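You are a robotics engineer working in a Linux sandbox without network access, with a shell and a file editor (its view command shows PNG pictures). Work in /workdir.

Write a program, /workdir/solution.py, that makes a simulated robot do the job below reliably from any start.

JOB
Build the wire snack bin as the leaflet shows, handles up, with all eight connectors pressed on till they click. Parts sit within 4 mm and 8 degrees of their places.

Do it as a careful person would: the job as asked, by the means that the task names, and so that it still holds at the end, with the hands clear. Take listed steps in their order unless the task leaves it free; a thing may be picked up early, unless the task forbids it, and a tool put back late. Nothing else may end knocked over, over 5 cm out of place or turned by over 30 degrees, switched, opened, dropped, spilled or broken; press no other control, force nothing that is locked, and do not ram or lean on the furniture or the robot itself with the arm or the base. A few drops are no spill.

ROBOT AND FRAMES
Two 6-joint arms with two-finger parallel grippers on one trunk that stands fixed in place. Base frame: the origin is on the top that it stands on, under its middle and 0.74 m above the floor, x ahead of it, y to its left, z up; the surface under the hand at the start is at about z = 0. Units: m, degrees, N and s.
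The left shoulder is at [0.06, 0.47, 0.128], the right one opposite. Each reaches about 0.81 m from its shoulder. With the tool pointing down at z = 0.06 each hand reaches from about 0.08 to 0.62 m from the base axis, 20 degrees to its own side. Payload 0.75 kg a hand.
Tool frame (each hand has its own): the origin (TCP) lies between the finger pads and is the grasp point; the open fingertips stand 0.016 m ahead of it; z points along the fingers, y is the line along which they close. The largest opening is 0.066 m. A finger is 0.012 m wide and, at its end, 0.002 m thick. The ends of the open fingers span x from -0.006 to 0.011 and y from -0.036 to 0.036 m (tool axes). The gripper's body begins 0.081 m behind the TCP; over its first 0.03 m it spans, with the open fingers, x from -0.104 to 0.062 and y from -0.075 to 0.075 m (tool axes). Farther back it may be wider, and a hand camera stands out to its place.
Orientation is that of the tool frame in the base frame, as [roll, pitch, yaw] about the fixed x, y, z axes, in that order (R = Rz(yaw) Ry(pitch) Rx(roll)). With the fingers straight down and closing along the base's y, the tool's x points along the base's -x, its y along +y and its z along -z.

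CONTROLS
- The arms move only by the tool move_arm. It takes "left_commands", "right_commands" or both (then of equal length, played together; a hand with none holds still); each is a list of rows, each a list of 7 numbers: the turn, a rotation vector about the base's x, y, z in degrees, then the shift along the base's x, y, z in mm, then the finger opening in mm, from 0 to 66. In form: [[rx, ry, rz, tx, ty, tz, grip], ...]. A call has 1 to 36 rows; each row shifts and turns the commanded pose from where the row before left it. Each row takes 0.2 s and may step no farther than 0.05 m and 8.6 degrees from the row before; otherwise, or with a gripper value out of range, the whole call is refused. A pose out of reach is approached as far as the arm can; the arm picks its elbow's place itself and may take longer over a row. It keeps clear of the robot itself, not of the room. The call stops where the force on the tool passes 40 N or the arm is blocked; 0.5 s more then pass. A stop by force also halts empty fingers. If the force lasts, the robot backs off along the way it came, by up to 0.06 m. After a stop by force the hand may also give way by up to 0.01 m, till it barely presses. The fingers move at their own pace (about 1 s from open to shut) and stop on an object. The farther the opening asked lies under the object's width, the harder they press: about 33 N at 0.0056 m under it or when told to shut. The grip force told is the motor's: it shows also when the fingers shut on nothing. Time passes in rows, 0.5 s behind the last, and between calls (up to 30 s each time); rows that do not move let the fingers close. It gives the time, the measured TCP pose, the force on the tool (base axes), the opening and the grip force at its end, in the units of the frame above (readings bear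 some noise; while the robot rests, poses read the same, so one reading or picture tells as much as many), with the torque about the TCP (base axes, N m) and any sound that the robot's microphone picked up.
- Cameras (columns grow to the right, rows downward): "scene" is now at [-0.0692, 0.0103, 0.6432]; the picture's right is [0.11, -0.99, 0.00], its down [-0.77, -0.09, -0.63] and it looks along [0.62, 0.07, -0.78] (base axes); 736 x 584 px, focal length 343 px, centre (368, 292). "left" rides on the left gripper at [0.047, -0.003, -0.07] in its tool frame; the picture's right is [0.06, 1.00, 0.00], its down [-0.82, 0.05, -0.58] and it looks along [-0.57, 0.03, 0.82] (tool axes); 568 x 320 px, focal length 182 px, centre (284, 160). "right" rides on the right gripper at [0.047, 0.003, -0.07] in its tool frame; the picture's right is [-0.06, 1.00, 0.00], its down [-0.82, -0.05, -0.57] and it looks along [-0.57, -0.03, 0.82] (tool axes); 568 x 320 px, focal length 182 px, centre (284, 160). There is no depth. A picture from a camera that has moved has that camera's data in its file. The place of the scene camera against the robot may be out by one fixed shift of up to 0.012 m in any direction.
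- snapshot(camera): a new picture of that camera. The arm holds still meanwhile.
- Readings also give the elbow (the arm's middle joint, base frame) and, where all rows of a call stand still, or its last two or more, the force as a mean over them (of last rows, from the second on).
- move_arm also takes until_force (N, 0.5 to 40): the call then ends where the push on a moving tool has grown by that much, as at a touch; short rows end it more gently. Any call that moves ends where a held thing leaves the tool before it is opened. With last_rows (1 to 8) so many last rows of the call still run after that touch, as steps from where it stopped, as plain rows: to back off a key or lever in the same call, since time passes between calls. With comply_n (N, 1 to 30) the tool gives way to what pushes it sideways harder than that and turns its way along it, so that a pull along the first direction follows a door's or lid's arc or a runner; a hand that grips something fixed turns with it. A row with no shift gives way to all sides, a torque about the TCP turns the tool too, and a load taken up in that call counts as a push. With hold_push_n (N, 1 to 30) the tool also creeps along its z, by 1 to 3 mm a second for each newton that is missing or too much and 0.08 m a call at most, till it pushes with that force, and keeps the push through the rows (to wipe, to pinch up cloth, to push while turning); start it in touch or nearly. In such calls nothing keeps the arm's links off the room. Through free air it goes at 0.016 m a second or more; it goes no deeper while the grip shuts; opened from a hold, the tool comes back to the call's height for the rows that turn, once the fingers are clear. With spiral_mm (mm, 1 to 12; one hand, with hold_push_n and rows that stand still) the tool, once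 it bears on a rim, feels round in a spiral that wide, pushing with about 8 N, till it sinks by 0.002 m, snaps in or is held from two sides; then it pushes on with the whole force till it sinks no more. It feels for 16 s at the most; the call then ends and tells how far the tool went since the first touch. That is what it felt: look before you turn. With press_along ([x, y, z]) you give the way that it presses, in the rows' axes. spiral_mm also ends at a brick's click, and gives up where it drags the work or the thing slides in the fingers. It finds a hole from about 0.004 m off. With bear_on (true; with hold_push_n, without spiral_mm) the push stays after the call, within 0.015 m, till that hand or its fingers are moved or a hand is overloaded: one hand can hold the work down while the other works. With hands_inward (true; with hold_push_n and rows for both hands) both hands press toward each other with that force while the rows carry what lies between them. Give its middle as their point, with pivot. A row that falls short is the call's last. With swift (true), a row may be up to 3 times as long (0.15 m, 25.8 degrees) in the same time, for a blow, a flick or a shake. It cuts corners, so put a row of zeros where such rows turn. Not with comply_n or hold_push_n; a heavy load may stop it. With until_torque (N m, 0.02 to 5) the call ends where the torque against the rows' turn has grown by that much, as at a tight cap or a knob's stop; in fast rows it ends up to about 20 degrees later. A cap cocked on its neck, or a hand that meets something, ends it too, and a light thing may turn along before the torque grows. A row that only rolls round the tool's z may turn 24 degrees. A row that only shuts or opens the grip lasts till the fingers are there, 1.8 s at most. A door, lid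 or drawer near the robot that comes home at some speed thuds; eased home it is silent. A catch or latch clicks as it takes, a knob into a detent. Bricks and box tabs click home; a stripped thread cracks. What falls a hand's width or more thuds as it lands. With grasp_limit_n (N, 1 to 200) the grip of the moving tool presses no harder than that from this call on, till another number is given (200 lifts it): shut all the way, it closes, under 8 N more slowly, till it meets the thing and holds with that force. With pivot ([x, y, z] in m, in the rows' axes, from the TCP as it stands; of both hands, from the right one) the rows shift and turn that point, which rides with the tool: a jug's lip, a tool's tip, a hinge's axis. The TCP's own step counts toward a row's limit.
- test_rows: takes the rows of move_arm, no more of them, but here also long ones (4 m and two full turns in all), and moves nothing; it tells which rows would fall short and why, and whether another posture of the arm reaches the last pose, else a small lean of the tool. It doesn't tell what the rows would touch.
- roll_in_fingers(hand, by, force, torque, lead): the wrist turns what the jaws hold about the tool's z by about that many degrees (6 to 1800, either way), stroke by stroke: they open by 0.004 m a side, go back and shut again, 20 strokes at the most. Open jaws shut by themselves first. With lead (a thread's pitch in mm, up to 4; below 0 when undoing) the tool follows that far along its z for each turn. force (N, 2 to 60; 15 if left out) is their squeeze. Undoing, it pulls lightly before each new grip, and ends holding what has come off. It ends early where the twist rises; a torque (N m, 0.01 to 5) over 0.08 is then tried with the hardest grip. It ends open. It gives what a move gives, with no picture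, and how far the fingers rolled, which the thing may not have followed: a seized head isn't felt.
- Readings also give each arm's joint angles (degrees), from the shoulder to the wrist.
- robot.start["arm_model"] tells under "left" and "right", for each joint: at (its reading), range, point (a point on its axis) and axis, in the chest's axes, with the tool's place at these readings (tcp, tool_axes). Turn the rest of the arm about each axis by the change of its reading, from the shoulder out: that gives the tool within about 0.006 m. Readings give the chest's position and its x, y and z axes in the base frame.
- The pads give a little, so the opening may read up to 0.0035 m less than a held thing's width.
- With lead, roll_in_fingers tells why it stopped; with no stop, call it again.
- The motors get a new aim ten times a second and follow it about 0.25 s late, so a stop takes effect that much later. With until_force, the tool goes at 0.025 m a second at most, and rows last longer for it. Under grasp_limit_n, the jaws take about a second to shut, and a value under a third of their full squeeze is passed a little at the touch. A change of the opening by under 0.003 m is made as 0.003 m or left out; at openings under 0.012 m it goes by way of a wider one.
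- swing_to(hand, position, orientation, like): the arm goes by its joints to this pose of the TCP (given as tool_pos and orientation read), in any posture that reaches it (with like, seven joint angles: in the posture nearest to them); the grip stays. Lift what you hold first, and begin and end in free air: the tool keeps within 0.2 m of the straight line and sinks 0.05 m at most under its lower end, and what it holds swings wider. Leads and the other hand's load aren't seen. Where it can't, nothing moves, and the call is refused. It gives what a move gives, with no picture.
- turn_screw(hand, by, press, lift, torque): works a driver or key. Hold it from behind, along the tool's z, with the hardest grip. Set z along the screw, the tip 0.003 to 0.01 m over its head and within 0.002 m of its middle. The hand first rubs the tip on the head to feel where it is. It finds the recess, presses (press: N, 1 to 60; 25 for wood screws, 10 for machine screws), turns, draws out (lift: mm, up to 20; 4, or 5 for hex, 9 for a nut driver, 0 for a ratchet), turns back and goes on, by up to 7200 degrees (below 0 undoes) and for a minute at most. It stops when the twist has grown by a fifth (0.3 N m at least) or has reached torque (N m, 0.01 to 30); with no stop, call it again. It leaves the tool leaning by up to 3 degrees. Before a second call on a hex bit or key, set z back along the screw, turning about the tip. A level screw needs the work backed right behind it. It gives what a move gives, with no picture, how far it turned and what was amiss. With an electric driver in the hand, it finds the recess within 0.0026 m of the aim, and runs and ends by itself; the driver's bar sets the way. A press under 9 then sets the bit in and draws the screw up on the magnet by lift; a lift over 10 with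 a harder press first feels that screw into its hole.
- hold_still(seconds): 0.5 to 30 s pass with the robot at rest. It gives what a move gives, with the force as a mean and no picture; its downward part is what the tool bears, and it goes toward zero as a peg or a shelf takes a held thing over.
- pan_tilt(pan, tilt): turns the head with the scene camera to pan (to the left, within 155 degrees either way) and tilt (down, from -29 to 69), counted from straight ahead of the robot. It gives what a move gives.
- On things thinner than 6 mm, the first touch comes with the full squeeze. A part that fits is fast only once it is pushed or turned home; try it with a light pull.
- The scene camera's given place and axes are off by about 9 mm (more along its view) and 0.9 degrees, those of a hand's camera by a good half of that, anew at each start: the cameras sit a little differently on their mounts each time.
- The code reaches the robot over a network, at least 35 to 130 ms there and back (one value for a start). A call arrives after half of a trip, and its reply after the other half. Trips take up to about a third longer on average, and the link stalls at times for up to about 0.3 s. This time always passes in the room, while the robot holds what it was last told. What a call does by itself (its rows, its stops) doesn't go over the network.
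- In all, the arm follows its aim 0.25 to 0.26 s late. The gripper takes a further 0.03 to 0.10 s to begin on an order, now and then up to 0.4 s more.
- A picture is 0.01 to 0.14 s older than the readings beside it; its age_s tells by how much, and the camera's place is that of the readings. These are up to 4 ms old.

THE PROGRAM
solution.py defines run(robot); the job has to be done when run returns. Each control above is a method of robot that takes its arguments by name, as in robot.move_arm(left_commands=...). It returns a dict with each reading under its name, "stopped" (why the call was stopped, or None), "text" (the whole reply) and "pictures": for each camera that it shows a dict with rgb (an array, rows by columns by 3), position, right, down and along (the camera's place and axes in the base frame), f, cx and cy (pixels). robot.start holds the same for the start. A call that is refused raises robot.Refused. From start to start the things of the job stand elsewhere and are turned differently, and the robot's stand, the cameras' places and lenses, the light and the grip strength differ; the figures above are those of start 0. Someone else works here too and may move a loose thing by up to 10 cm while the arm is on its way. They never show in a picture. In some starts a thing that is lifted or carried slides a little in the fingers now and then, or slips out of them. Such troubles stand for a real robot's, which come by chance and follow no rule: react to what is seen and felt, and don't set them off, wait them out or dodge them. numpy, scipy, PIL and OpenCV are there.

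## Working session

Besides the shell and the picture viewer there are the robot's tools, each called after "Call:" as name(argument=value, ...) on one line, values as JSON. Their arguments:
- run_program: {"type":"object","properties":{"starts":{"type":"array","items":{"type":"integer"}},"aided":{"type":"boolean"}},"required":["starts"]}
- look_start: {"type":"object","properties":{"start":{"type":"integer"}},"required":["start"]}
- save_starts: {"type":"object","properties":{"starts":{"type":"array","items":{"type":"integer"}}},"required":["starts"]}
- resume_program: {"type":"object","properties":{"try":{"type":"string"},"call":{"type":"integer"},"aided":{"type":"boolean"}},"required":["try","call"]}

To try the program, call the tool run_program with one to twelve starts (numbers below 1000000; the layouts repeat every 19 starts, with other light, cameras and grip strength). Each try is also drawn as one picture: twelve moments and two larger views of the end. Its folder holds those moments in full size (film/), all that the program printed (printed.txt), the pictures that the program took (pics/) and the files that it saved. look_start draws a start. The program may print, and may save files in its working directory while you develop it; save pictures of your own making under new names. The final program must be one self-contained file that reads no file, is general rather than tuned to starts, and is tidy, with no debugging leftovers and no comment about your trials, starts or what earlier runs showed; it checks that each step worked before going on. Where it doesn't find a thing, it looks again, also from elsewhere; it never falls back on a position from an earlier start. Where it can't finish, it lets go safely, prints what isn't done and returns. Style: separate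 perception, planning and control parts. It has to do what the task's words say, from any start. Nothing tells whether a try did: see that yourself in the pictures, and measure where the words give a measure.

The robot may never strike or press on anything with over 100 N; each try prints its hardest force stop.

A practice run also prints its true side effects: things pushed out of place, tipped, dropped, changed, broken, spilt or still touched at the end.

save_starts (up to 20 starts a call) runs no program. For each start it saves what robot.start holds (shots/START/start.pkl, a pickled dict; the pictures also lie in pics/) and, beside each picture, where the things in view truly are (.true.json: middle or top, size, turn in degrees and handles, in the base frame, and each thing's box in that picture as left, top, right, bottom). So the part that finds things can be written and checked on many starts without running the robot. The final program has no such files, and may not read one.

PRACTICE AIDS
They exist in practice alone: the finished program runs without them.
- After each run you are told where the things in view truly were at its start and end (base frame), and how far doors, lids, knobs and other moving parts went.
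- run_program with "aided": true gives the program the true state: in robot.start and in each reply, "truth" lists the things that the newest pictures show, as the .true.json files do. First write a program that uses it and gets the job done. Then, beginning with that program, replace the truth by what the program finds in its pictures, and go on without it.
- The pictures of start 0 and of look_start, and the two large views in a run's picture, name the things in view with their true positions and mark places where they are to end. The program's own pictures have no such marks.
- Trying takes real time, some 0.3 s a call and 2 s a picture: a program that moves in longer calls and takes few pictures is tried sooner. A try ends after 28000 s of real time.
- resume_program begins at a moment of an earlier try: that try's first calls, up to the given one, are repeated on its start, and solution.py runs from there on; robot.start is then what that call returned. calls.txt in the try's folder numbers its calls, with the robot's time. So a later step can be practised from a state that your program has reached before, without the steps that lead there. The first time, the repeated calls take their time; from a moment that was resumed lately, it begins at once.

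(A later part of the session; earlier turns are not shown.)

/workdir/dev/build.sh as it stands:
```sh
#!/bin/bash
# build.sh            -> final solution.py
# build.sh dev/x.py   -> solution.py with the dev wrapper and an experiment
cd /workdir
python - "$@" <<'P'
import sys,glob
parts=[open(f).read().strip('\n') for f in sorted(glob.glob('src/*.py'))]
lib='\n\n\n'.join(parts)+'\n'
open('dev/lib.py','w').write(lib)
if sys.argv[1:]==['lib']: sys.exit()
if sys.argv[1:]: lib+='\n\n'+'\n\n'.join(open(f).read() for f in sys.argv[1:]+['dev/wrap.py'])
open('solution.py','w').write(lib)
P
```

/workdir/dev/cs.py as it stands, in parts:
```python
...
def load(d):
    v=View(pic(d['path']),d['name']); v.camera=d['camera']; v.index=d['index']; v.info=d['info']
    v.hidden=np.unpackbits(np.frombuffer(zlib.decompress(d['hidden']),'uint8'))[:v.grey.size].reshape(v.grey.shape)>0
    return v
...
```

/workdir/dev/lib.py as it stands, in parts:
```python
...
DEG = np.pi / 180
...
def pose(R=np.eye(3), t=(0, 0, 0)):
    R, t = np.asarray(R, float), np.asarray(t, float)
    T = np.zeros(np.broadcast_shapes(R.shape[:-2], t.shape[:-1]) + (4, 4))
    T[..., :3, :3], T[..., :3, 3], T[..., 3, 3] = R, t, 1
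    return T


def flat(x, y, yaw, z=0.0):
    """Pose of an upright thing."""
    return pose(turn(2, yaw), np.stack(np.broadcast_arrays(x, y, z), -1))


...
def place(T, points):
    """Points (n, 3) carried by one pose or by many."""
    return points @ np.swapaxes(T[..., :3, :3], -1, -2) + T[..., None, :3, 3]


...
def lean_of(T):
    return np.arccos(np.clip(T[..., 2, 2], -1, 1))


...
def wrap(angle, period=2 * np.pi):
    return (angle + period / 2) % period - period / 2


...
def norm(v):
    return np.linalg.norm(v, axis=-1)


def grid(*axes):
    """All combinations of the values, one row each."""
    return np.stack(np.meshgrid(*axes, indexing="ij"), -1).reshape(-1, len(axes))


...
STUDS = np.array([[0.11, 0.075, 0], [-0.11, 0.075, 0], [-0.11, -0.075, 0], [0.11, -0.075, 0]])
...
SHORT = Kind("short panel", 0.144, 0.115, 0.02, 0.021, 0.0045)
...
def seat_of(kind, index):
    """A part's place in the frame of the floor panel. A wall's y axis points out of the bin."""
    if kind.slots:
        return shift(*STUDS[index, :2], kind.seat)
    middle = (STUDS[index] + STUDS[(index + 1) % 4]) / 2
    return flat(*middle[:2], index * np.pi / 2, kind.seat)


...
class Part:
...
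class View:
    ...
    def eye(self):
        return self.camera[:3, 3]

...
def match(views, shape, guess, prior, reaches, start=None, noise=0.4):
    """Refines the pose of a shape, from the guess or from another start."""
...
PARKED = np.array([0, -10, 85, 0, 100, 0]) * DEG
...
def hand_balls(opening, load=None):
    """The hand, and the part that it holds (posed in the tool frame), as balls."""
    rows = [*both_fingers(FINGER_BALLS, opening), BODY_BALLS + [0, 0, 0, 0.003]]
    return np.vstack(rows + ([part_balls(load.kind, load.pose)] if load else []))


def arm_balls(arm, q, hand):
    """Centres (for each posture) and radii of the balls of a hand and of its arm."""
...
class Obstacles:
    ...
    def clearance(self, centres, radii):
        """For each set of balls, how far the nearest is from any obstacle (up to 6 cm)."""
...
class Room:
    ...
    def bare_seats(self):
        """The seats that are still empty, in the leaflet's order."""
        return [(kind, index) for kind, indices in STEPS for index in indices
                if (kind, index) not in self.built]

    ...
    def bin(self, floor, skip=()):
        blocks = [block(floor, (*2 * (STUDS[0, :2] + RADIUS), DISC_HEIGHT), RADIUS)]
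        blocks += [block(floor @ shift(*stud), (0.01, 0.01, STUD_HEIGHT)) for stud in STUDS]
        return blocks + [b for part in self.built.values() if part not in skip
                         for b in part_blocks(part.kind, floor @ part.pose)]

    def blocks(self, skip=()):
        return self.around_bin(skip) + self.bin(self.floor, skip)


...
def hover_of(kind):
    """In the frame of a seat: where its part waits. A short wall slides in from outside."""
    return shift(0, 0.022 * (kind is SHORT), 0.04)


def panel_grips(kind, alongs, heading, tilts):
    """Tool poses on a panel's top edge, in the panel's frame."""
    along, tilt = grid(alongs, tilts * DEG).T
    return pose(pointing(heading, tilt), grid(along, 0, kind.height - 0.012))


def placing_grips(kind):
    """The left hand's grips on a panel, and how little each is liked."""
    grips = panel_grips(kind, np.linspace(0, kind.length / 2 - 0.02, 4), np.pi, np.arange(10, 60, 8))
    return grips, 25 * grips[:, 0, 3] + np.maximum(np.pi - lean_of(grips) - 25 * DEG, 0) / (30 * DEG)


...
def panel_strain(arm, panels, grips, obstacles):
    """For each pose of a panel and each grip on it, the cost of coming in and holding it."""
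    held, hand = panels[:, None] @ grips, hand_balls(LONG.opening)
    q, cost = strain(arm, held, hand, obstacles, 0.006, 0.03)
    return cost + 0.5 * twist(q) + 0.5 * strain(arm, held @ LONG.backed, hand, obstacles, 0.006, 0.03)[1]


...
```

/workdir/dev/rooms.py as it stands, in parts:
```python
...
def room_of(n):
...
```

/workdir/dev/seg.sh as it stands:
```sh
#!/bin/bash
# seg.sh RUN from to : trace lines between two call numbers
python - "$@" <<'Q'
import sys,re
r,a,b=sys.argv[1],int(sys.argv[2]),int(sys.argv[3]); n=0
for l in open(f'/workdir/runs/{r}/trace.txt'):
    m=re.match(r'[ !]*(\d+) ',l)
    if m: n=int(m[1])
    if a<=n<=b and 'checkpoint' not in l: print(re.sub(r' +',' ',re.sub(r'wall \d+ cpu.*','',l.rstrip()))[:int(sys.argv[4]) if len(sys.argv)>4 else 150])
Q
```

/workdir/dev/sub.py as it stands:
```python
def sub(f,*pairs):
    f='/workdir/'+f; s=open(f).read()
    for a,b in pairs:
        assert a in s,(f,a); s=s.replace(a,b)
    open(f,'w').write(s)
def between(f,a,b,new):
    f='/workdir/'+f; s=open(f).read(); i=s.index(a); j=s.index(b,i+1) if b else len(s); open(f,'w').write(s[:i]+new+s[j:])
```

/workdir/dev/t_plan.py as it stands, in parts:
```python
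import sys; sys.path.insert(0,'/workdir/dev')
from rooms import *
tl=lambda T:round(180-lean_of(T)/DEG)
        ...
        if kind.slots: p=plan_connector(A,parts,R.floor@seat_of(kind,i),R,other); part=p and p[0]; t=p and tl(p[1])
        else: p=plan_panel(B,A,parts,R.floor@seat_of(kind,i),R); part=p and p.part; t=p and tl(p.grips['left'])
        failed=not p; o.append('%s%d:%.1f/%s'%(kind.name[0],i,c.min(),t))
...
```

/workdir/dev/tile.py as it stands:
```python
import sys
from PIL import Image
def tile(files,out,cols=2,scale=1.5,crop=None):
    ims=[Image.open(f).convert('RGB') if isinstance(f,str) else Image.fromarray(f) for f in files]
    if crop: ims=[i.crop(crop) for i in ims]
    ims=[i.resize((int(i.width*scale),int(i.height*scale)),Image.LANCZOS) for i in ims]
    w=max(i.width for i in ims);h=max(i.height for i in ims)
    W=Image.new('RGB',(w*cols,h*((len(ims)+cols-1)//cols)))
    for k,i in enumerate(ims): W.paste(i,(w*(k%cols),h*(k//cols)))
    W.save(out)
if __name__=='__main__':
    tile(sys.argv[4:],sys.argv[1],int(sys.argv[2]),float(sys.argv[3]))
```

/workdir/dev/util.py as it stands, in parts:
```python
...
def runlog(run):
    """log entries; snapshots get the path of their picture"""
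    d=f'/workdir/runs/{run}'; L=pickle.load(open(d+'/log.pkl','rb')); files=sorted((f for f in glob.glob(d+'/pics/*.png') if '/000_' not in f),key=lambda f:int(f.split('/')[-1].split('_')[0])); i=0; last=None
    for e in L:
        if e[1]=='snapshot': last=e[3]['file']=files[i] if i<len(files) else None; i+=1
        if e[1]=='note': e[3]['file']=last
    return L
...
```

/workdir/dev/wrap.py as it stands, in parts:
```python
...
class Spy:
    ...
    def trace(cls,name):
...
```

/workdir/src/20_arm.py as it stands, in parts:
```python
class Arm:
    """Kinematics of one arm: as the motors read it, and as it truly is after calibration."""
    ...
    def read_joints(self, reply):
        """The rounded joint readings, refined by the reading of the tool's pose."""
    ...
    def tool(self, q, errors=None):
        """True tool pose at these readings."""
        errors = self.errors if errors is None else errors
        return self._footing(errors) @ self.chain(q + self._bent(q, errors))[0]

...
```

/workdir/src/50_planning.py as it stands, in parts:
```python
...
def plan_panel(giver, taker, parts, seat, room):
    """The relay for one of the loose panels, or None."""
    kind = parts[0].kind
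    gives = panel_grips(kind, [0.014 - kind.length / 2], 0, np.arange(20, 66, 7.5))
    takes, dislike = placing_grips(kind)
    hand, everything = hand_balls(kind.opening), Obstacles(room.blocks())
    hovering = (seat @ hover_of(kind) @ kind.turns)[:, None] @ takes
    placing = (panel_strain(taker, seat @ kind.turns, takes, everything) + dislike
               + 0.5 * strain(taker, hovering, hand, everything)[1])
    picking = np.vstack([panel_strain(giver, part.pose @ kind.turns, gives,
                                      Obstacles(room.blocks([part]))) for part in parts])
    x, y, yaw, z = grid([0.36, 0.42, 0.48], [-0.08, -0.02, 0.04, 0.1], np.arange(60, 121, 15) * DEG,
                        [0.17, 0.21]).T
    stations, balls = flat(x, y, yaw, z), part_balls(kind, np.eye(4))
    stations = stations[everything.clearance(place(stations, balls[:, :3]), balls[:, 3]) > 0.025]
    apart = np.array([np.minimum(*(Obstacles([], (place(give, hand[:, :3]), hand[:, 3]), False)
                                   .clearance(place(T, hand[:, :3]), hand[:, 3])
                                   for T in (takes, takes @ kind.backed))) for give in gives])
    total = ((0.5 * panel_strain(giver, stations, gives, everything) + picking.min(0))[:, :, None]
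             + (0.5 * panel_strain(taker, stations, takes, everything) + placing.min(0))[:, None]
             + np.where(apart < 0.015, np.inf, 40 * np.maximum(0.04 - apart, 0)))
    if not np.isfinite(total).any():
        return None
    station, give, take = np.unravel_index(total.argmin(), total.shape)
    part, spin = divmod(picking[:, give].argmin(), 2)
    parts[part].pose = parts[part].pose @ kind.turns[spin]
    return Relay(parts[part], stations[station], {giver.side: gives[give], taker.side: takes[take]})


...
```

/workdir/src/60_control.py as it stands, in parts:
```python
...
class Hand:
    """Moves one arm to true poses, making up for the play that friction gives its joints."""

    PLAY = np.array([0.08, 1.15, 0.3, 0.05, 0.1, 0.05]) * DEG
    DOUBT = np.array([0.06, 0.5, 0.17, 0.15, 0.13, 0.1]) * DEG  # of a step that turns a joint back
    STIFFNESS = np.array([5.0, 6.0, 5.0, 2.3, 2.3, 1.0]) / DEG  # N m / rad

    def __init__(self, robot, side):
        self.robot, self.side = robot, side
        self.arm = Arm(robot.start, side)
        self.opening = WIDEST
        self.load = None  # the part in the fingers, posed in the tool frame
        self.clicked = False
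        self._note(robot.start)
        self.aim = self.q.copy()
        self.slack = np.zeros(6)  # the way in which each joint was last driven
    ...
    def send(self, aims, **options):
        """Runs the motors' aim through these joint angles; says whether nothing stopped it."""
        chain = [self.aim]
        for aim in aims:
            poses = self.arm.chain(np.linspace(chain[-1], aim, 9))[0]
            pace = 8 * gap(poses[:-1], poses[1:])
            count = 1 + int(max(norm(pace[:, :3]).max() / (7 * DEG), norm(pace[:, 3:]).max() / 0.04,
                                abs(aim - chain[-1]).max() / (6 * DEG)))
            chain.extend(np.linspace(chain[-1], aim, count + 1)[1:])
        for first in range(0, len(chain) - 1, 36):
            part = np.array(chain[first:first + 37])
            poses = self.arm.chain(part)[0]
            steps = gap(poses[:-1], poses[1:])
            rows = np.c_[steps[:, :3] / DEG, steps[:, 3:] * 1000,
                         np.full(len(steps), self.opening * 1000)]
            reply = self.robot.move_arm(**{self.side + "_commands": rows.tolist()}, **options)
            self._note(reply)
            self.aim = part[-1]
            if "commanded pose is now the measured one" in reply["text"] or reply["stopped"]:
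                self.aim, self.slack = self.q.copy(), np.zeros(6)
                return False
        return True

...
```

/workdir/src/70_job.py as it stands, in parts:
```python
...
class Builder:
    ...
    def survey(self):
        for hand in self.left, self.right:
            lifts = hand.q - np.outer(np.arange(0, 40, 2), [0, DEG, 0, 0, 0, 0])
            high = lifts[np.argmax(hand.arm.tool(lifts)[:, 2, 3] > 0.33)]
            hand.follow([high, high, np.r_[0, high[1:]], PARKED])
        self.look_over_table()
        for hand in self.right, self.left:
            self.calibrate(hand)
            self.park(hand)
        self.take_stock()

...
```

```bash
cd /workdir && cat > /tmp/e2.py <<'E'
import sys; sys.path.insert(0,'/workdir/dev')
from sub import *
sub('src/50_planning.py',
('''    x, y, yaw, z = grid([0.36, 0.42, 0.48], [-0.08, -0.02, 0.04, 0.1], np.arange(60, 121, 15) * DEG,
                        [0.17, 0.21]).T
''','''    x, y, yaw, z = grid([0.3, 0.36, 0.42, 0.48], [-0.14, -0.08, -0.02, 0.04, 0.1],
                        np.arange(60, 121, 15) * DEG, [0.13, 0.17, 0.21]).T
'''))
E
python /tmp/e2.py; dev/build.sh lib >/dev/null; (OMP_NUM_THREADS=1 python dev/t_plan.py 3.6 23 25 > /tmp/p1.txt 2>&1 & OMP_NUM_THREADS=1 python dev/t_plan.py 3.6 26 32 > /tmp/p2.txt 2>&1; wait); cat /tmp/p1.txt /tmp/p2.txt | sed -E 's/DRAG\([^)]*\)/D/g; s/[ft][0-9]:[0-2]\.[0-9]\/[0-9]+ //g' | cut -c1-150
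```

```text
23 4 D D D l0:0.0/42 l2:0.8/50 s3:0.0/18 D s1:0.0/None nodrag s1:0.0/None nodrag s1:0.0/None nodrag s1:0.0/None nodrag s1:0.0/None nodrag s1:0.0/None 
25 6 D nodrag l0:0.0/26 l2:0.0/42 s1:0.0/34 s3:0.0/None nodrag s3:0.0/None nodrag s3:0.0/None nodrag s3:0.0/None nodrag s3:0.0/None nodrag s3:0.0/None
26 7 D nodrag l0:0.0/10 l2:0.0/42 s1:0.0/18 s3:0.0/None nodrag s3:0.0/None nodrag s3:0.0/None nodrag s3:0.0/None nodrag s3:0.0/None nodrag s3:0.0/None
32 13 D nodrag l0:0.0/10 l2:0.0/34 s1:0.0/18 s3:0.0/None nodrag s3:0.0/None nodrag s3:0.0/None nodrag s3:0.0/None nodrag s3:0.0/None nodrag s3:0.0/Non
```

```bash
cd /workdir && cat > /tmp/g.py <<'E'
import sys; sys.path.insert(0,'/workdir/dev')
from rooms import *
kind=SHORT
takes, dislike = placing_grips(kind); hand=hand_balls(.03)
R,A,B=room_of(13)
for k,i in R.bare_seats()[:6]: R.built[k,i]=Part(k,seat_of(k,i))
ob=Obstacles(R.bin(np.eye(4))); S=seat_of(kind,3)
for nm,T in ('held',S@takes),('back',S@takes@kind.backed),('hover',S@hover_of(kind)@takes):
    print(nm); print(np.round(ob.clearance(place(T,hand[:,:3]),hand[:,3])*1000).reshape(4,7).astype(int))
E
python /tmp/g.py
```

```text
held
[[ 39  33  22  13   4  -4  -6]
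 [ 26  19  12   6   0  -5  -6]
 [ 12   9   5  -1  -6 -10  -8]
 [ -1  -4  -7 -10 -10  -9  -9]]
back
[[60 60 53 44 34 24 14]
 [56 49 42 35 27 19 12]
 [46 40 35 29 24 18 13]
 [40 37 34 31 29 27 27]]
hover
[[60 60 55 48 41 35 25]
 [49 48 44 40 35 28 21]
 [35 35 33 32 28 24 21]
 [22 23 23 23 22 20 19]]
```

```bash
cd /workdir && cat > /tmp/g.py <<'E'
import sys; sys.path.insert(0,'/workdir/dev')
from rooms import *
kind=SHORT
gives = panel_grips(kind, [0.014 - kind.length / 2], 0, np.arange(20, 66, 7.5))@flat(0,0,np.pi)
takes, dislike = placing_grips(kind); hand=hand_balls(.03)
apart = np.array([np.minimum(*(Obstacles([], (place(give, hand[:, :3]), hand[:, 3]), False).clearance(place(T, hand[:, :3]), hand[:, 3]) for T in (takes, takes @ kind.backed))) for give in gives])
print(np.round(takes[:14,0,3]*1000).astype(int)); print(np.round(180-lean_of(takes[:14])/DEG).astype(int))
for t,a in zip(np.arange(20,66,7.5),apart): print(t,np.round(a[:21]*1000).astype(int))
for n in 4,6,7,13,0,1:
    R,A,B=room_of(n); R.rack_known=True
    part=max([p for p in R.loose if p.kind is SHORT],key=lambda p:p.pose[1,3]); R.loose=[p for p in R.loose if p.kind.slots]
    print(n,'pick',panel_strain(B,part.pose@kind.turns,gives,Obstacles(R.blocks())).min(0))
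print(B.limits/DEG)
E
python /tmp/g.py
```

```text
[ 0  0  0  0  0  0  0 17 17 17 17 17 17 17]
[10 18 26 34 42 50 58 10 18 26 34 42 50 58]
20.0 [-26  -6   2  13  25  32  31 -11  -3  10  24  39  50  48 -10   5  21  38  54  60  60]
27.5 [-12  -6   6  19  32  31  30 -13   1  17  33  49  48  47  -6  12  30  47  60  60  60]
35.0 [-13  -2  13  29  31  30  29  -8   9  26  43  48  47  46   3  22  40  59  60  60  60]
42.5 [-9  6 23 32 30 29 28  0 19 37 49 47 46 45 14 33 52 60 60 60 60]
50.0 [ 0 17 33 31 30 28 27 11 30 49 49 47 46 44 26 45 60 60 60 60 60]
57.5 [11 29 33 31 30 28 27 24 43 50 48 47 45 44 38 58 60 60 60 60 60]
65.0 [23 33 32 32 30 28 27 36 50 50 49 47 45 44 51 60 60 60 60 60 60]
4 pick [0.05 0.08 0.12 0.61  inf  inf  inf]
6 pick [0.08 0.12 0.16 0.53  inf  inf  inf]
7 pick [0.07 0.1  0.14 1.22  inf  inf  inf]
13 pick [0.06 0.1  0.14 0.19 0.82  inf  inf]
0 pick [0.07 0.11 0.14 0.18 0.21 0.3  1.02]
1 pick [0.08 0.11 0.15 0.19 0.22 0.71  inf]
[[-175.  175.]
 [-104.   70.]
 [   2.  178.]
 [-175.  175.]
 [-105.  126.]
 [-175.  175.]]
```

```bash
cd /workdir && cat > /tmp/e2.py <<'E'
import sys; sys.path.insert(0,'/workdir/dev')
from sub import *
sub('src/50_planning.py',
('''    gives = panel_grips(kind, [0.014 - kind.length / 2], 0, np.arange(20, 66, 7.5))
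''','''    gives = panel_grips(kind, [0.014 - kind.length / 2], 0, np.arange(27.5, 66, 7.5))
    gives = np.vstack([gives, gives[:3] @ flat(0, 0, np.pi)])  # upside down it leaves more room
'''),
('''    x, y, yaw, z = grid([0.3, 0.36, 0.42, 0.48], [-0.14, -0.08, -0.02, 0.04, 0.1],
                        np.arange(60, 121, 15) * DEG, [0.13, 0.17, 0.21]).T
''','''    x, y, yaw, z = grid([0.36, 0.42, 0.48], [-0.14, -0.08, -0.02, 0.04, 0.1],
                        np.arange(60, 121, 15) * DEG, [0.17, 0.21]).T
'''))
s=open('/workdir/dev/t_plan.py').read()
s=s.replace("t=p and tl(p.grips['left'])","t=p and '%d@%d/%d%s'%(tl(p.grips['left']),p.grips['left'][0,3]*1000,tl(p.grips['right']),'F'*int(p.grips['right'][0,0]>0))")
open('/workdir/dev/t_plan.py','w').write(s)
E
python /tmp/e2.py; dev/build.sh lib >/dev/null;  (OMP_NUM_THREADS=1 python dev/t_plan.py 3.6 $(seq 19 28) > /tmp/p1.txt 2>&1 & OMP_NUM_THREADS=1 python dev/t_plan.py 3.6 $(seq 29 37) > /tmp/p2.txt 2>&1; wait); cat /tmp/p1.txt /tmp/p2.txt | sed -E 's/DRAG\([^)]*\)/D/g; s/[ft][0-9]:[0-2]\.[0-9]\/[0-9]+ //g' | cut -c1-150
```

```text
19 0 D nodrag l2:0.0/18@0/57 l0:0.1/26@0/50 s1:0.0/18@0/65 s3:0.0/26@0/57  9s
20 1 D nodrag l0:0.0/18@0/57 l2:0.0/26@0/50 s3:0.0/18@0/65 s1:0.0/26@0/57  8s
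21 2 D nodrag l0:0.0/26@0/35F l2:0.0/26@0/35F s1:0.0/26@0/42F s3:0.0/26@0/42F  9s
22 3 D nodrag l0:0.0/26@0/35F l2:0.0/26@0/35F s1:0.0/26@0/42F s3:0.0/26@0/42F  8s
23 4 D D D l0:0.0/26@0/35F l2:0.8/50@0/28 s3:0.0/26@0/65 D s1:0.0/26@0/42F D  11s
24 5 D nodrag l0:0.0/18@0/57 l2:0.3/34@0/42 s1:0.0/26@0/65 s3:0.0/26@0/65  8s
25 6 D nodrag l0:0.0/26@0/50 l2:0.0/34@0/28F s1:0.0/26@0/42F s3:0.0/26@0/42F  9s
26 7 D nodrag l0:0.0/18@0/57 l2:0.0/42@0/35 s1:0.0/18@0/65 s3:0.0/34@0/35F  8s
27 8 D nodrag l2:0.0/18@0/57 l0:0.4/34@0/65 s3:0.0/18@0/65 s1:0.2/34@0/50  7s
28 9 D nodrag l0:0.0/18@0/65 l2:0.0/26@0/35F s1:0.0/26@0/57 s3:0.0/26@0/42F  8s
29 10 D nodrag l0:0.0/18@0/57 l2:0.7/42@0/35 s3:0.0/26@0/65 D s1:0.1/26@0/65 D D  10s
30 11 D nodrag l0:0.0/18@0/65 l2:0.0/26@0/35F s1:0.0/18@0/65 s3:0.0/34@0/35F  10s
31 12 D nodrag l0:0.0/18@0/65 l2:0.0/18@0/57 s1:0.0/18@0/65 s3:0.0/26@0/57  9s
32 13 D nodrag l0:0.0/18@0/65 l2:0.0/26@0/35F s1:0.0/18@0/65 s3:0.0/26@0/42F  9s
33 14 D nodrag l0:0.0/26@0/35F l2:0.0/26@0/35F s3:0.0/26@0/42F s1:0.1/26@0/42F  9s
34 15 D nodrag l2:0.0/18@0/57 l0:1.8/34@28/35 s3:0.0/18@0/65 s1:0.0/26@0/65 t1:3.5/28  8s
35 16 D nodrag l0:0.0/18@0/57 l2:0.0/26@0/35F s1:0.0/26@0/65 s3:0.0/26@0/42F  8s
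36 17 D nodrag l0:0.0/18@0/57 l2:0.0/26@0/50 s1:0.0/26@0/65 s3:0.0/26@0/57  7s
37 18 D nodrag l0:0.0/18@0/65 l2:0.1/26@0/65 s1:0.0/26@0/65 s3:0.0/26@0/65  8s
```

```bash
cd /workdir && cat > /tmp/g.py <<'E'
import sys; sys.path.insert(0,'/workdir/dev')
from util import *
for f in sorted(glob.glob('/workdir/shots/*/start.pkl'),key=lambda f:int(f.split('/')[-2]))+glob.glob('/workdir/runs/014*/start.pkl'):
    s=pickle.load(open(f,'rb')); print(f.split('/')[-2],*[(np.round(s[k+'_tool_pos'],2),np.round(Arm(s,k).read_joints(s)/DEG).astype(int)) for k in ('left','right')])
E
python /tmp/g.py | sed 's/array//g; s/  */ /g'
```

```text
0 (([0.3 , 0.29, 0.31]), ([-37, -9, 84, 0, 106, -36])) (([ 0.4 , -0.47, 0.2 ]), ([ 0, -4, 99, 0, 85, 0]))
1 (([0.37, 0.36, 0.24]), ([-19, -5, 94, 0, 92, -19])) (([ 0.29, -0.01, 0.21]), ([ 63, 36, 40, 0, 105, 63]))
2 (([0.32, 0.38, 0.34]), ([-19, -11, 80, 0, 112, -19])) (([ 0.29, -0.01, 0.21]), ([ 63, 37, 39, 0, 106, 63]))
3 (([0.28, 0.31, 0.33]), ([-36, -14, 86, 0, 108, -36])) (([ 0.29, -0. , 0.21]), ([ 64, 40, 32, 0, 109, 64]))
4 (([0.26, 0.77, 0.2 ]), ([56, 2, 93, 0, 87, 56])) (([ 0.38, -0.65, 0.2 ]), ([-30, 2, 93, 0, 87, -30]))
5 (([0.32, 0.38, 0.29]), ([-19, -15, 95, 0, 101, -19])) (([0.29, 0. , 0.21]), ([ 64, 43, 27, 0, 111, 64]))
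6 (([0.33, 0.44, 0.27]), ([ -7, -16, 99, 0, 97, -7])) (([ 0.4 , -0.47, 0.2 ]), ([ 0, -4, 99, 0, 86, 0]))
7 (([0.32, 0.36, 0.34]), ([-23, -11, 81, 0, 111, -23])) (([ 0.4 , -0.47, 0.21]), ([ 0, -4, 99, 0, 86, 0]))
8 (([0.32, 0.28, 0.31]), ([-37, -5, 80, 0, 106, -37])) (([ 0.4 , -0.47, 0.2 ]), ([ 0, -4, 99, 0, 85, 0]))
9 (([0.3 , 0.36, 0.3 ]), ([-25, -16, 93, 0, 104, -25])) (([0.29, 0. , 0.21]), ([ 64, 42, 28, 0, 110, 64]))
10 (([0.34, 0.24, 0.24]), ([-39, 1, 85, 0, 94, -39])) (([ 0.36, -0.67, 0.19]), ([-34, 2, 94, 0, 86, -34]))
11 (([0.34, 0.33, 0.31]), ([-27, -6, 81, 0, 106, -27])) (([ 0.4 , -0.47, 0.2 ]), ([ 0, -4, 99, 0, 86, 0]))
12 (([0.31, 0.32, 0.27]), ([-31, -12, 95, 0, 98, -31])) (([ 0.29, -0.02, 0.21]), ([ 63, 34, 43, 0, 104, 63]))
13 (([0.31, 0.36, 0.3 ]), ([-23, -15, 92, 0, 103, -23])) (([ 0.29, -0.01, 0.23]), ([ 63, 39, 30, 0, 112, 63]))
14 (([0.27, 0.22, 0.31]), ([-49, -4, 79, 0, 106, -49])) (([ 0.4 , -0.47, 0.2 ]), ([ 0, -4, 99, 0, 85, 0]))
15 (([0.38, 0.38, 0.28]), ([-15, -3, 84, 0, 100, -15])) (([0.29, 0. , 0.21]), ([ 64, 43, 27, 0, 111, 64]))
16 (([0.37, 0.42, 0.29]), ([-10, -7, 86, 0, 101, -10])) (([ 0.4 , -0.47, 0.2 ]), ([ 0, -4, 99, 0, 85, 0]))
17 (([0.3 , 0.29, 0.31]), ([-37, -8, 83, 0, 106, -37])) (([ 0.35, -0.03, 0.21]), ([ 56, 41, 30, 0, 109, 56]))
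18 (([0.37, 0.35, 0.25]), ([-22, -5, 90, 0, 95, -22])) (([0.29, 0.01, 0.21]), ([ 64, 44, 26, 0, 111, 64]))
014_start39 (([0.34, 0.42, 0.23]), ([-11, -13, 103, 0, 91, -10])) (([0.29, 0.01, 0.21]), ([ 64, 46, 20, 0, 114, 64]))
014_start22 (([0.35, 0.45, 0.33]), ([ -4, -10, 82, 0, 109, -4])) (([ 0.29, -0. , 0.21]), ([ 64, 41, 32, 0, 109, 64]))
014_start46 (([0.32, 0.27, 0.26]), ([-37, -6, 92, 0, 95, -37])) (([0.29, 0.01, 0.21]), ([ 64, 49, 16, 0, 116, 64]))
014_start23 (([0.26, 0.77, 0.2 ]), ([56, 2, 92, 0, 87, 56])) (([ 0.35, -0.06, 0.21]), ([ 55, 32, 47, 0, 102, 55]))
014_start45 (([0.29, 0.34, 0.29]), ([-29, -17, 96, 0, 102, -29])) (([ 0.4 , -0.47, 0.2 ]), ([ 0, -4, 99, 0, 85, 0]))
014_start43 (([0.31, 0.36, 0.33]), ([-23, -13, 84, 0, 109, -23])) (([0.29, 0.01, 0.21]), ([ 64, 49, 14, 0, 117, 64]))
014_start44 (([0.28, 0.31, 0.33]), ([-36, -14, 85, 0, 109, -36])) (([ 0.4 , -0.59, 0.2 ]), ([-19, 2, 93, 0, 87, -19]))
014_start48 (([0.32, 0.16, 0.26]), ([-51, 11, 69, 0, 101, -50])) (([ 0.36, -0.68, 0.2 ]), ([-34, 2, 93, 0, 86, -34]))
```

```bash
cd /workdir && cat > /tmp/g.py <<'E'
import sys; sys.path.insert(0,'/workdir/dev')
from rooms import *
for f in sorted(glob.glob('/workdir/shots/*/start.pkl'),key=lambda f:int(f.split('/')[-2]))+glob.glob('/workdir/runs/014*/start.pkl'):
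    s=pickle.load(open(f,'rb')); n=int(f.split('/')[-2].split('t')[-1]); R,_,_=room_of(n%19); R.rack_known=False
    B=Arm(s,'right'); q=B.read_joints(s); o=[]
    if q[2]>60*DEG: continue
    for goal in 0,40,60:
        steps=np.arange(0,60,2)*DEG
        lifts=q+np.outer(steps,[0,-1,0,0,0,0]); lifts[:,2]+=np.minimum(steps,max(goal*DEG-q[2],0))
        high=lifts[np.argmax(B.tool(lifts)[:,2,3]>.33)]
        way=[q,high,np.r_[0,high[1:]],PARKED]
        o.append([round(1000*Obstacles(R.blocks()).clearance(*arm_balls(B,np.linspace(a,b,30),hand_balls(.066))).min()) for a,b in zip(way,way[1:])])
    print(n,round(q[2]/DEG),round(1000*Obstacles(R.blocks()).clearance(*arm_balls(B,q,hand_balls(.066)))),o)
E
python /tmp/g.py
```

```text
1 40 60 [[60, 60, 60], [60, 60, 60], [60, 60, 60]]
2 39 60 [[60, 60, 60], [60, 60, 60], [60, 60, 60]]
3 32 37 [[37, 60, 60], [37, 60, 60], [37, 60, 60]]
5 27 60 [[60, 60, 60], [60, 60, 60], [60, 60, 60]]
9 28 14 [[14, 60, 60], [14, 60, 60], [14, 60, 60]]
12 43 60 [[60, 60, 60], [60, 60, 60], [60, 60, 60]]
13 30 34 [[34, 60, 60], [34, 60, 60], [34, 60, 60]]
15 27 60 [[60, 60, 60], [60, 60, 60], [60, 60, 60]]
17 30 60 [[60, 60, 60], [60, 60, 60], [60, 60, 60]]
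18 26 60 [[60, 60, 60], [60, 60, 60], [60, 60, 60]]
39 20 60 [[60, 60, 60], [60, 60, 60], [60, 60, 60]]
22 32 36 [[36, 60, 60], [36, 60, 60], [36, 60, 60]]
46 16 60 [[60, 60, 60], [60, 60, 60], [60, 60, 60]]
23 47 28 [[28, 60, 60], [28, 60, 60], [28, 60, 60]]
43 14 60 [[60, 60, 60], [60, 60, 60], [60, 60, 60]]
```

```bash
cd /workdir && cat > /tmp/e3.py <<'E'
import sys; sys.path.insert(0,'/workdir/dev')
from sub import *
sub('src/60_control.py',
('''        for aim in aims:
            poses''','''        for aim in np.clip(aims, *(self.arm.limits + [DEG, -DEG]).T):
            poses'''),
('''            if "commanded pose is now the measured one" in reply["text"] or reply["stopped"]:
''','''            if (reply["stopped"] or abs(self.aim - self.q).max() > 12 * DEG
                    or any(words in reply["text"] for words in self.CUT_SHORT)):
'''),
('''/ DEG  # N m / rad
''','''/ DEG  # N m / rad
    CUT_SHORT = "out of reach", "commanded pose is now the measured one"
'''))
sub('src/70_job.py',
('''            lifts = hand.q - np.outer(np.arange(0, 40, 2), [0, DEG, 0, 0, 0, 0])
''','''            steps = np.arange(0, 60, 2) * DEG
            lifts = hand.q - np.outer(steps, [0, 1, 0, 0, 0, 0])
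            lifts[:, 2] += np.minimum(steps, max(60 * DEG - hand.q[2], 0))
'''))
E
python /tmp/e3.py; dev/seg.sh 014_start22 56 100 110
```

```text
 56 [-0.18 -0.71 0.44 -0.26 0.46 11.96] F [ 4.8 -2.4 -0.3] w 34.7
 57 [-0.24 -1.23 0.28 0. 0.21 8.37] F [ 3.5 -3. 0.1] w 34.7
 58 [-0.69 -1.74 0. -0.15 -0.23 7.68] F [ 3.3 -2. 3.3] w 34.7
 59 [-0.97 -2.18 0.24 -0.23 -0.24 7.14] F [ 2.8 -0.4 5. ] w 34.7
 60 [-1.02 -2.33 0.31 -0.33 -0.16 6.16] F [ 1.3 -1.2 6.9] w 34.7
 61 [-1.21 -2.76 0.47 -0.16 -0.16 5.61] F [ 2.5 -1.2 7.5] w 34.7
 62 [-1.51 -3.24 0.68 -0.05 -0.34 5.18] F [ 1.1 -0.6 9.8] w 34.7
62 press left 
 63 [-1.49 -3.21 0.68 -0.29 -0.18 5.08] F [ 3.7 -1.1 14.5] w 34.7
 64 [-1.49 -3.21 0.68 -0.3 -0.17 5.03] F [ 2.6 0.2 18.3] w 34.7
 65 [-1.65 -3.26 0.75 -0.23 -0.04 4.97] F [ 2.7 -0.7 19.6] w 34.7
 66 [-1.72 -3.4 0.78 -0.06 -0.13 5.03] F [ 0.1 -0.1 19.7] w 34.7
 67 [-1.8 -3.54 0.74 -0.2 0. 4.64] F [ 2.9 -1.7 21.8] w 34.7
 68 [-1.8 -3.53 0.73 -0.29 -0.16 4.53] F [-0.9 1.3 19.1] w 34.7
 69 [-1.89 -3.5 0.72 -0.29 -0.25 4.52] F [ 1.4 -0.7 3.5] w 34.7
69 let_go left 
 70 [-1.91 -3.61 0.78 -0.11 0. 3.62] F [ 2. -1.5 0.2] w 47.7
 71 [-1.76 -3.65 0.56 11.13 3.19 45. ] F [-0.3 -1.3 -1.8] w 47.7
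71 tamp foot connector 
71 sink left foot connector 
 72 [-0.11 0.16 0.25 0.85 1.48 18.59] F [-4. 2.8 0.1] w 17.7
 73 [ 0.13 0.52 0.15 -0.3 0.2 16.96] F [-1.6 1.6 0.9] w 17.7
 74 [ 0.29 0.87 -0.06 -0.91 0.01 12.46] F [-3. 1.8 0.8] w 17.7
 75 [ 0.47 1.19 -0.11 -0.46 -0.51 8.41] F [-4. 1.7 -0.8] w 17.7
 76 [ 0.6 1.43 -0.09 -0.07 -0.56 5.43] F [-2.9 2. 0.4] w 17.7
 77 [ 0.5 1.38 -0.19 1.05 -0.68 4.83] F [-4.4 1. 2.7] w 18.0
 78 [ 0.36 1.38 -0.2 2.3 -2.2 3.7 ] F [-2.2 0.4 5.3] w 18.0
78 press left 
 79 [-0.01 1.24 -0.1 2.9 -3.64 3.01] F [ 0.5 -0.9 10.2] w 18.3
 80 [-0.13 1.2 -0.2 2.3 -5.4 1.72] F [ 3.1 -3.7 14.7] w 18.6
 81 [-0.12 1.27 -0.24 2.21 -5.38 -0.37] F [ 3.3 -4.7 20.2] w 18.6
 82 [-0.26 1.23 -0.24 2.36 -5.38 -0.19] F [ 3.2 -1.8 27.7] w 18.3
 83 [-0.3 1.17 -0.2 2.68 -5.45 -0.32] F [ 6.3 -3.2 32.2] w 18.3
 84 [-0.3 1.15 -0.19 2.83 -5.36 -0.31] F [ 0.9 0.1 27.3] w 18.3
 85 [-0.35 1.08 -0.16 3.16 -5.59 -0.41] F [ 1.3 -0.8 4.4] w 18.0
 86 [-0.23 1.03 -0.31 4.24 -6.41 18.98] F [-0.1 0.2 -2. ] w 17.7
 87 [-1.67 -3.38 -0.01 7.73 3.29 22.2 ] F [ 4.2 -3.2 -0.2] w 47.7
 88 sight_connector left#23 False [0. 0. 0. 0. 0. 0.]
88 take left 
95 press left 
 96 [ 0.09 0.07 4.29 0.47 -0.24 4.2 ] F [-1.6 2.4 12.1] w 35.3
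 97 [0.13 0.12 4.35 0.1 0.23 3.42] F [ 0.5 1.7 18.7] w 35.0
 ! 98 heard: snap
 98 [ 0.11 0.1 4.28 -0.01 0.28 2.93] F [-2.5 1.7 17.6] w 35.0
 99 [ 0.13 0.13 4.31 -0.47 0.45 1.72] F [ 3.2 0.5 20.8] w 35.0
 100 [ 0.07 0.21 4.47 -0.08 0.81 1.35] F [-0.2 -0.6 -1.9] w 34.7
100 let_go left 
```

```bash
cd /workdir && cat > dev/t_sink.py <<'E'
import sys,re,glob,numpy as np
np.set_printoptions(precision=1,suppress=True)
for run in sorted(sum([glob.glob('/workdir/runs/%s*'%a) for a in sys.argv[2:]],[])):
    L=open(run+'/trace.txt').read().split('\n'); i=0
    for i,l in enumerate(L):
        if re.match(r'\d+ sink left '+sys.argv[1],l) and 'tamp' not in L[i-1]:
            rows=[];j=i+1; snap=None; pr=None
            while j<len(L) and not re.match(r'\d+ (let_go|lift)',L[j]):
                m=re.match(r' +(\d+) \[(.*)\] F \[(.*)\]',L[j])
                if m: rows.append(np.r_[np.fromstring(m[2],sep=' '),np.fromstring(m[3],sep=' ')])
                if 'heard: snap' in L[j]: snap=len(rows)
                if re.match(r'\d+ (press|wiggle|work_in)',L[j]) and pr is None: pr=len(rows)
                j+=1
            R=np.array(rows); f=R[:,8]-R[2,8]; pr=pr or len(R)
            held=[x for x in L[max(i-6,0):i] if 'held_conn' in x]; h=held[-1].split('#')[1].split(' ',1)[1] if held else ''
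            print(run[-11:].replace('_start','.'),l.split()[0].rjust(3),'OK ' if snap is not None else '-- ',' '.join('%.1f/%.0f'%(z,x) for z,x in zip(R[3:pr,5],f[3:pr]) if z<11).ljust(50),'| t%.1f y%.1f'%(np.hypot(*R[pr-1,:2]),R[pr-1,2]),'end %.1f'%R[-2,5],'' if snap is None else 'F%.0f'%f[snap],re.sub(' +',' ',h)[:45])
E
python dev/t_sink.py foot 013 014_start2 014_start3 014_start44 014_start45 014_start48 | cut -c1-170
```

```text
013.19  52 OK  8.1/3 7.8/4 6.7/9                                  | t1.8 y0.4 end -0.1 F24 True [ 0.12 -2.09 0.9 -0.71 -0.31 4.28]
013.19  96 --  7.9/5 7.6/5 6.1/10                                 | t0.5 y-0.0 end 2.6  True [-0.37 -1.74 -0.84 -0.93 -0.4 0.03]
013.19 138 OK  8.7/3 7.1/6 5.4/9                                  | t0.3 y0.3 end 0.1 F14 True [-0.65 -0.22 -1.41 0.31 -0.29 0.14]
013.21  52 OK  8.4/2 8.3/1 7.9/4 7.0/6 5.9/7 5.7/9                | t3.1 y0.7 end 0.5 F16 False [0. 0. 0. 0. 0. 0.]
013.21  97 OK  8.8/0 8.3/3 5.0/15                                 | t1.0 y0.4 end -0.1 F26 True [ 0.73 -1.97 1.95 -0.14 0.08 5. ]
013.21 130 --  9.3/0 8.1/3 7.3/4 6.0/8                            | t0.7 y0.1 end 3.6  True [-0.12 -0.72 -0.06 -0.69 0.07 0.81]
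013.21 192 OK  8.5/2 8.1/6 6.9/8                                  | t0.3 y-0.3 end -0.1 F17 True [ 0.57 -0.01 1.74 0.2 0.07 0.66]
013.22  52 OK  8.4/0 7.2/0 7.0/2 6.4/5 5.5/6 4.9/6 0.6/14         | t1.2 y-0.7 end 0.5 F14 True [-0.27 -0.24 0. 0.43 0.3 0.33]
013.22 110 OK  10.0/-0 10.0/-1 10.1/-1 10.3/-1 8.8/1 8.0/2 4.8/11 | t1.2 y-0.4 end -1.0 F27 True [-0.07 -0.64 -0.27 -0.51 0.31 0.71]
013.22 141 OK  8.5/4 7.3/5 5.7/8                                  | t0.6 y0.5 end 0.1 F14 True [ 0.48 -1.14 2.02 -0.05 0.44 0.37]
013.22 168 --  8.7/3 8.0/4 6.0/7                                  | t1.0 y0.2 end 1.5  True [ 0.38 -0.56 0.31 -0.64 0.33 0.56]
013.23  54 --  9.3/2 7.0/6 6.8/7 6.0/10                           | t0.3 y0.0 end -1.0  True [-0.98 -0.46 -1.44 -0.35 -0.43 0.79]
013.23 126 OK  10.1/-0 8.6/2 7.3/4 6.4/8                          | t1.6 y0.7 end 0.7 F16 True [ 0.16 -1.15 0.47 -0.87 -0.57 0.24]
013.23 150 OK  8.6/1 8.7/0 7.9/2 7.3/3 7.2/4 6.3/6 5.6/8          | t0.9 y-0.4 end 0.3 F19 True [-1.08 -0.29 -2.03 -1.31 -0.47 1.04]
013.23 177 --  9.7/1 7.4/3 7.0/4 6.3/7 5.0/8                      | t0.5 y0.4 end 0.1  False [0. 0. 0. 0. 0. 0.]
014.22  52 --  8.4/-0 7.7/3 7.1/4 6.2/6 5.6/7 5.2/9               | t3.6 y0.7 end 4.5  True [ 0.93 -1.01 2.19 -0.21 0.4 0.42]
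014.22 145 --  10.7/1 10.4/1 10.5/2 10.6/2 10.7/1 9.1/2 7.5/5 4.6/16 | t1.2 y-0.6 end 2.6  True [-0.97 -0.76 -1.78 -0.5 0.32 0.62]
014.22 209 --  9.1/1 7.1/6 5.9/8                                  | t0.3 y-0.0 end 3.7  True [-0.32 -0.69 -0.14 -0.19 0.24 0.42]
014.22 253 OK  7.8/2 7.8/3 6.8/4 5.3/7 3.8/12                     | t1.0 y0.0 end -0.6 F11 True [ 0.48 -0.23 1.5 0.51 0.48 0.87]
014.23  57 --  10.5/-1 9.0/0 7.0/6 5.9/7 5.6/8                    | t0.6 y0.3 end 2.5  True [ 0.27 -0.93 0.67 -0.26 -0.28 0.66]
014.23 115 OK  8.7/2 7.4/5 6.2/7 5.2/8                            | t1.0 y0.0 end -0.5 F18 True [ 0.38 -1.04 1.07 -0.72 -0.12 0.9 ]
014.23 143 OK  9.2/-0 6.8/4 6.1/5 4.2/3 4.0/13                    | t0.7 y0.4 end -0.4 F19 True [ 0.07 -0.51 -0.32 -0.79 -0.24 1.15]
014.23 170 --  9.4/1 8.0/4 7.0/4 6.8/5 6.1/6 6.0/6 5.5/6 5.1/7    | t0.3 y-1.3 end 3.2  False [0. 0. 0. 0. 0. 0.]
014.39  55 OK  10.5/-1 8.0/4 6.2/7 5.1/10                         | t0.3 y0.2 end 0.5 F13 True [-1.11 -0.45 -2.84 -0.39 0.16 0.45]
014.39  96 OK  10.0/1 8.0/6 6.0/11                                | t0.3 y-0.2 end 1.0 F14 False [0. 0. 0. 0. 0. 0.]
014.39 123 OK  9.1/1 5.7/7 5.4/9                                  | t0.5 y-0.2 end 1.0 F20 True [ 0.06 -0.5 -0.5 0.01 0.05 0.55]
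014.39 149 --  10.6/-2 8.2/1 7.2/3 6.6/5 5.2/8                    | t0.6 y-0.4 end 4.4  True [-0.84 -0.8 -1.82 0.24 0.05 -0.06]
014.44  58 --  8.2/0 8.2/2 8.1/-0 8.3/1 8.2/0 8.2/-1 7.4/4 6.8/5 5.6/7 5.5/7 5.3/8 | t3.6 y-0.5 end 3.2  False [0. 0. 0. 0. 0. 0.]
014.44 127 OK  9.0/1 6.8/5 5.2/10                                 | t0.3 y0.0 end -0.6 F14 True [-0.58 -0.39 -1.21 0.04 -0.2 0.3 ]
014.44 162 --  9.6/-1 8.0/3 6.5/7                                 | t0.5 y-0.1 end 4.1  False [0. 0. 0. 0. 0. 0.]
014.44 242 --  11.0/-0 9.7/1 8.6/-0 8.4/1 8.3/-1 8.4/1 8.0/2 7.4/3 6.7/6 5.8/7 5.4/8 | t2.8 y-0.9 end 1.7  True [-2.06 -0.32 -5.14 -0.41 0.02 0.36]
014.45  52 --  10.2/-1 7.8/5 5.9/7 4.9/12                         | t0.7 y0.2 end 4.0  True [ 0.06 -0.92 -0.16 -0.24 -0.28 0.46]
014.45 108 OK  9.9/1 7.1/5 5.8/7 5.3/8                            | t0.6 y-0.3 end -0.9 F16 True [-0.87 -1.11 -2.38 -0.85 -0.33 0.99]
014.45 135 --  10.8/-1 8.6/1 7.7/4 6.8/6 5.9/8                    | t2.6 y0.8 end 4.1  True [ 0.74 -0.82 1.92 -1.1 -0.1 0.74]
014.45 214 OK  10.3/-0 7.2/4 6.2/7 5.8/7                          | t0.3 y-0.1 end -0.1 F14 True [ 0.35 0.14 0.85 0.03 0. -0.01]
014.48  53 OK  9.9/1 9.9/1 9.7/2 8.1/4 7.3/6 6.2/10               | t1.7 y-0.1 end -0.3 F18 False [0. 0. 0. 0. 0. 0.]
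014.48  99 OK  10.6/-0 7.2/4 6.3/6 5.5/7 4.9/10                   | t0.7 y-0.0 end -0.6 F22 False [0. 0. 0. 0. 0. 0.]
014.48 127 OK  8.7/3 7.6/6 6.3/7                                  | t0.3 y-0.0 end -0.9 F20 True [-0.52 -1.38 -1.42 -0.19 0.21 -0.08]
014.48 153 --  10.4/0 8.2/2 6.7/3 6.0/6 5.4/8                     | t0.3 y0.4 end 0.5  True [-0.46 -0.45 -0.7 0.23 0.11 -0.19]
```

```bash
cd /workdir && cat > dev/t_truth.py <<'E'
import sys; sys.path.insert(0,'/workdir/dev')
from util import *
def seq(run,a,b,L=None,kind='foot'):
    L=L or runlog(run); o=[]; last=None
    for e in L:
        if a<=e[0]<=b and e[1]=='move_arm' and 'truth' in e[3]:
            tr=e[3]['truth']; fl=[t for t in tr if 'floor' in t['name']]
            if not fl: continue
            fl=fl[0]; F=flat(*fl['centre'][:2],fl['yaw']*DEG); S=place(F,STUDS); tool=np.array(e[3]['left_tool_pos'])
            c=min([t for t in tr if kind in t['name']],key=lambda t:norm(np.array(t['centre'])-tool))
            d=np.array(c['centre'])-S[norm(S-c['centre']).argmin()]
            s='(%.0f %.0f z%.0f t%d y%d f%d)'%(*(d*1000-[0,0,23.5]),c['tilt'],wrap((c['yaw']-fl['yaw'])*DEG,np.pi/2)/DEG,fl['tilt'])
            if s!=last: o.append('%d%s'%(e[0],s))
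            last=s
    return ' '.join(o)
if __name__=='__main__':
    for run,a in [('014_start22',52),('014_start22',145),('014_start22',209),('014_start22',253),('014_start23',57),('014_start39',149),('014_start39',123),('014_start44',162),('014_start45',52),('014_start48',153)]:
        print(run[-2:],seq(run,a+3,a+21))
E
python dev/t_truth.py | cut -c1-420
```

```text
22 55(0 1 z16 t1 y0 f0) 56(-1 1 z12 t1 y0 f0) 57(-1 1 z8 t2 y0 f0) 58(-1 0 z8 t3 y0 f0) 60(-1 0 z6 t3 y0 f0) 61(-1 0 z6 t4 y0 f0) 62(-1 0 z6 t4 y2 f0) 64(-1 0 z4 t4 y2 f0) 67(-1 0 z4 t5 y2 f0)
22 148(0 3 z16 t2 y-2 f0) 149(0 2 z14 t2 y-2 f0) 150(0 3 z10 t3 y-2 f0) 153(0 2 z10 t3 y-2 f0) 155(-2 -0 z10 t4 y0 f0) 156(-2 1 z8 t4 y-2 f0) 157(-2 -0 z4 t2 y0 f0) 162(-2 -0 z4 t2 y-2 f0) 163(-2 -0 z2 t2 y-2 f0) 164(-1 -0 z4 t2 y-2 f0) 165(-1 -0 z2 t2 y-2 f0)
22 212(-1 2 z14 t1 y-1 f0) 213(0 1 z14 t1 y0 f0) 214(0 1 z12 t1 y0 f0) 215(-1 1 z10 t2 y0 f0) 216(-1 1 z8 t2 y0 f0) 217(-1 1 z6 t2 y0 f0) 218(-1 2 z6 t2 y0 f0) 219(-1 2 z6 t3 y0 f0) 220(-1 2 z4 t3 y0 f0) 224(0 1 z4 t3 y0 f0)
22 256(2 1 z16 t0 y2 f0) 257(2 -0 z14 t0 y2 f0) 258(-0 1 z8 t0 y2 f0) 260(1 -0 z6 t1 y2 f0) 261(-0 -0 z6 t0 y1 f0) 262(1 -0 z4 t1 y1 f0) 264(-0 -0 z4 t1 y1 f0) 265(-0 -0 z0 t0 y1 f0) 270(-1 -1 z0 t1 y0 f0)
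23 60(2 -1 z14 t1 y-1 f0) 61(2 -1 z10 t1 y-1 f0) 62(2 0 z8 t1 y-1 f0) 63(2 0 z6 t1 y-1 f0) 64(-0 -0 z6 t2 y0 f0) 66(-0 -0 z4 t2 y0 f0) 71(-0 -0 z2 t1 y0 f0)
39 152(1 -1 z18 t1 y-2 f0) 153(-1 -1 z12 t1 y-2 f0) 154(-1 -1 z8 t1 y-3 f0) 157(0 -1 z6 t1 y-3 f0) 160(0 -1 z6 t2 y-3 f0)
39 126(0 1 z14 t1 y1 f0) 127(0 0 z10 t2 y1 f0) 128(0 0 z6 t2 y1 f0) 129(1 0 z6 t2 y1 f0) 131(1 0 z6 t3 y1 f0) 132(1 0 z4 t3 y1 f0) 134(1 0 z2 t3 y1 f0) 135(1 0 z0 t3 y1 f0) 136(-1 2 z0 t3 y0 f0) 139(131 194 z-2 t0 y-37 f0)
44 165(1 0 z12 t0 y0 f0) 166(0 0 z10 t1 y0 f0) 167(0 -1 z8 t1 y0 f0) 168(1 -1 z6 t1 y0 f0) 171(1 -1 z4 t0 y0 f0) 175(0 -1 z4 t0 y0 f0)
45 55(0 0 z14 t1 y-1 f0) 56(0 -1 z10 t1 y-1 f0) 57(0 -1 z8 t1 y-1 f0) 58(0 -1 z6 t1 y-1 f0) 59(1 -1 z6 t4 y-1 f0) 61(1 -1 z4 t4 y-2 f0) 63(1 -1 z4 t4 y-1 f0) 64(1 -1 z4 t4 y-2 f0)
48 156(-0 1 z16 t0 y-1 f0) 157(-0 1 z10 t0 y-1 f0) 158(-0 1 z8 t3 y-1 f0) 159(-0 1 z8 t3 y0 f0) 160(-0 1 z6 t3 y0 f0) 161(-0 0 z6 t3 y0 f0) 162(-0 1 z4 t3 y0 f0) 165(-0 1 z4 t4 y0 f0) 166(-0 1 z4 t5 y0 f0) 167(-0 1 z2 t6 y0 f0)
```

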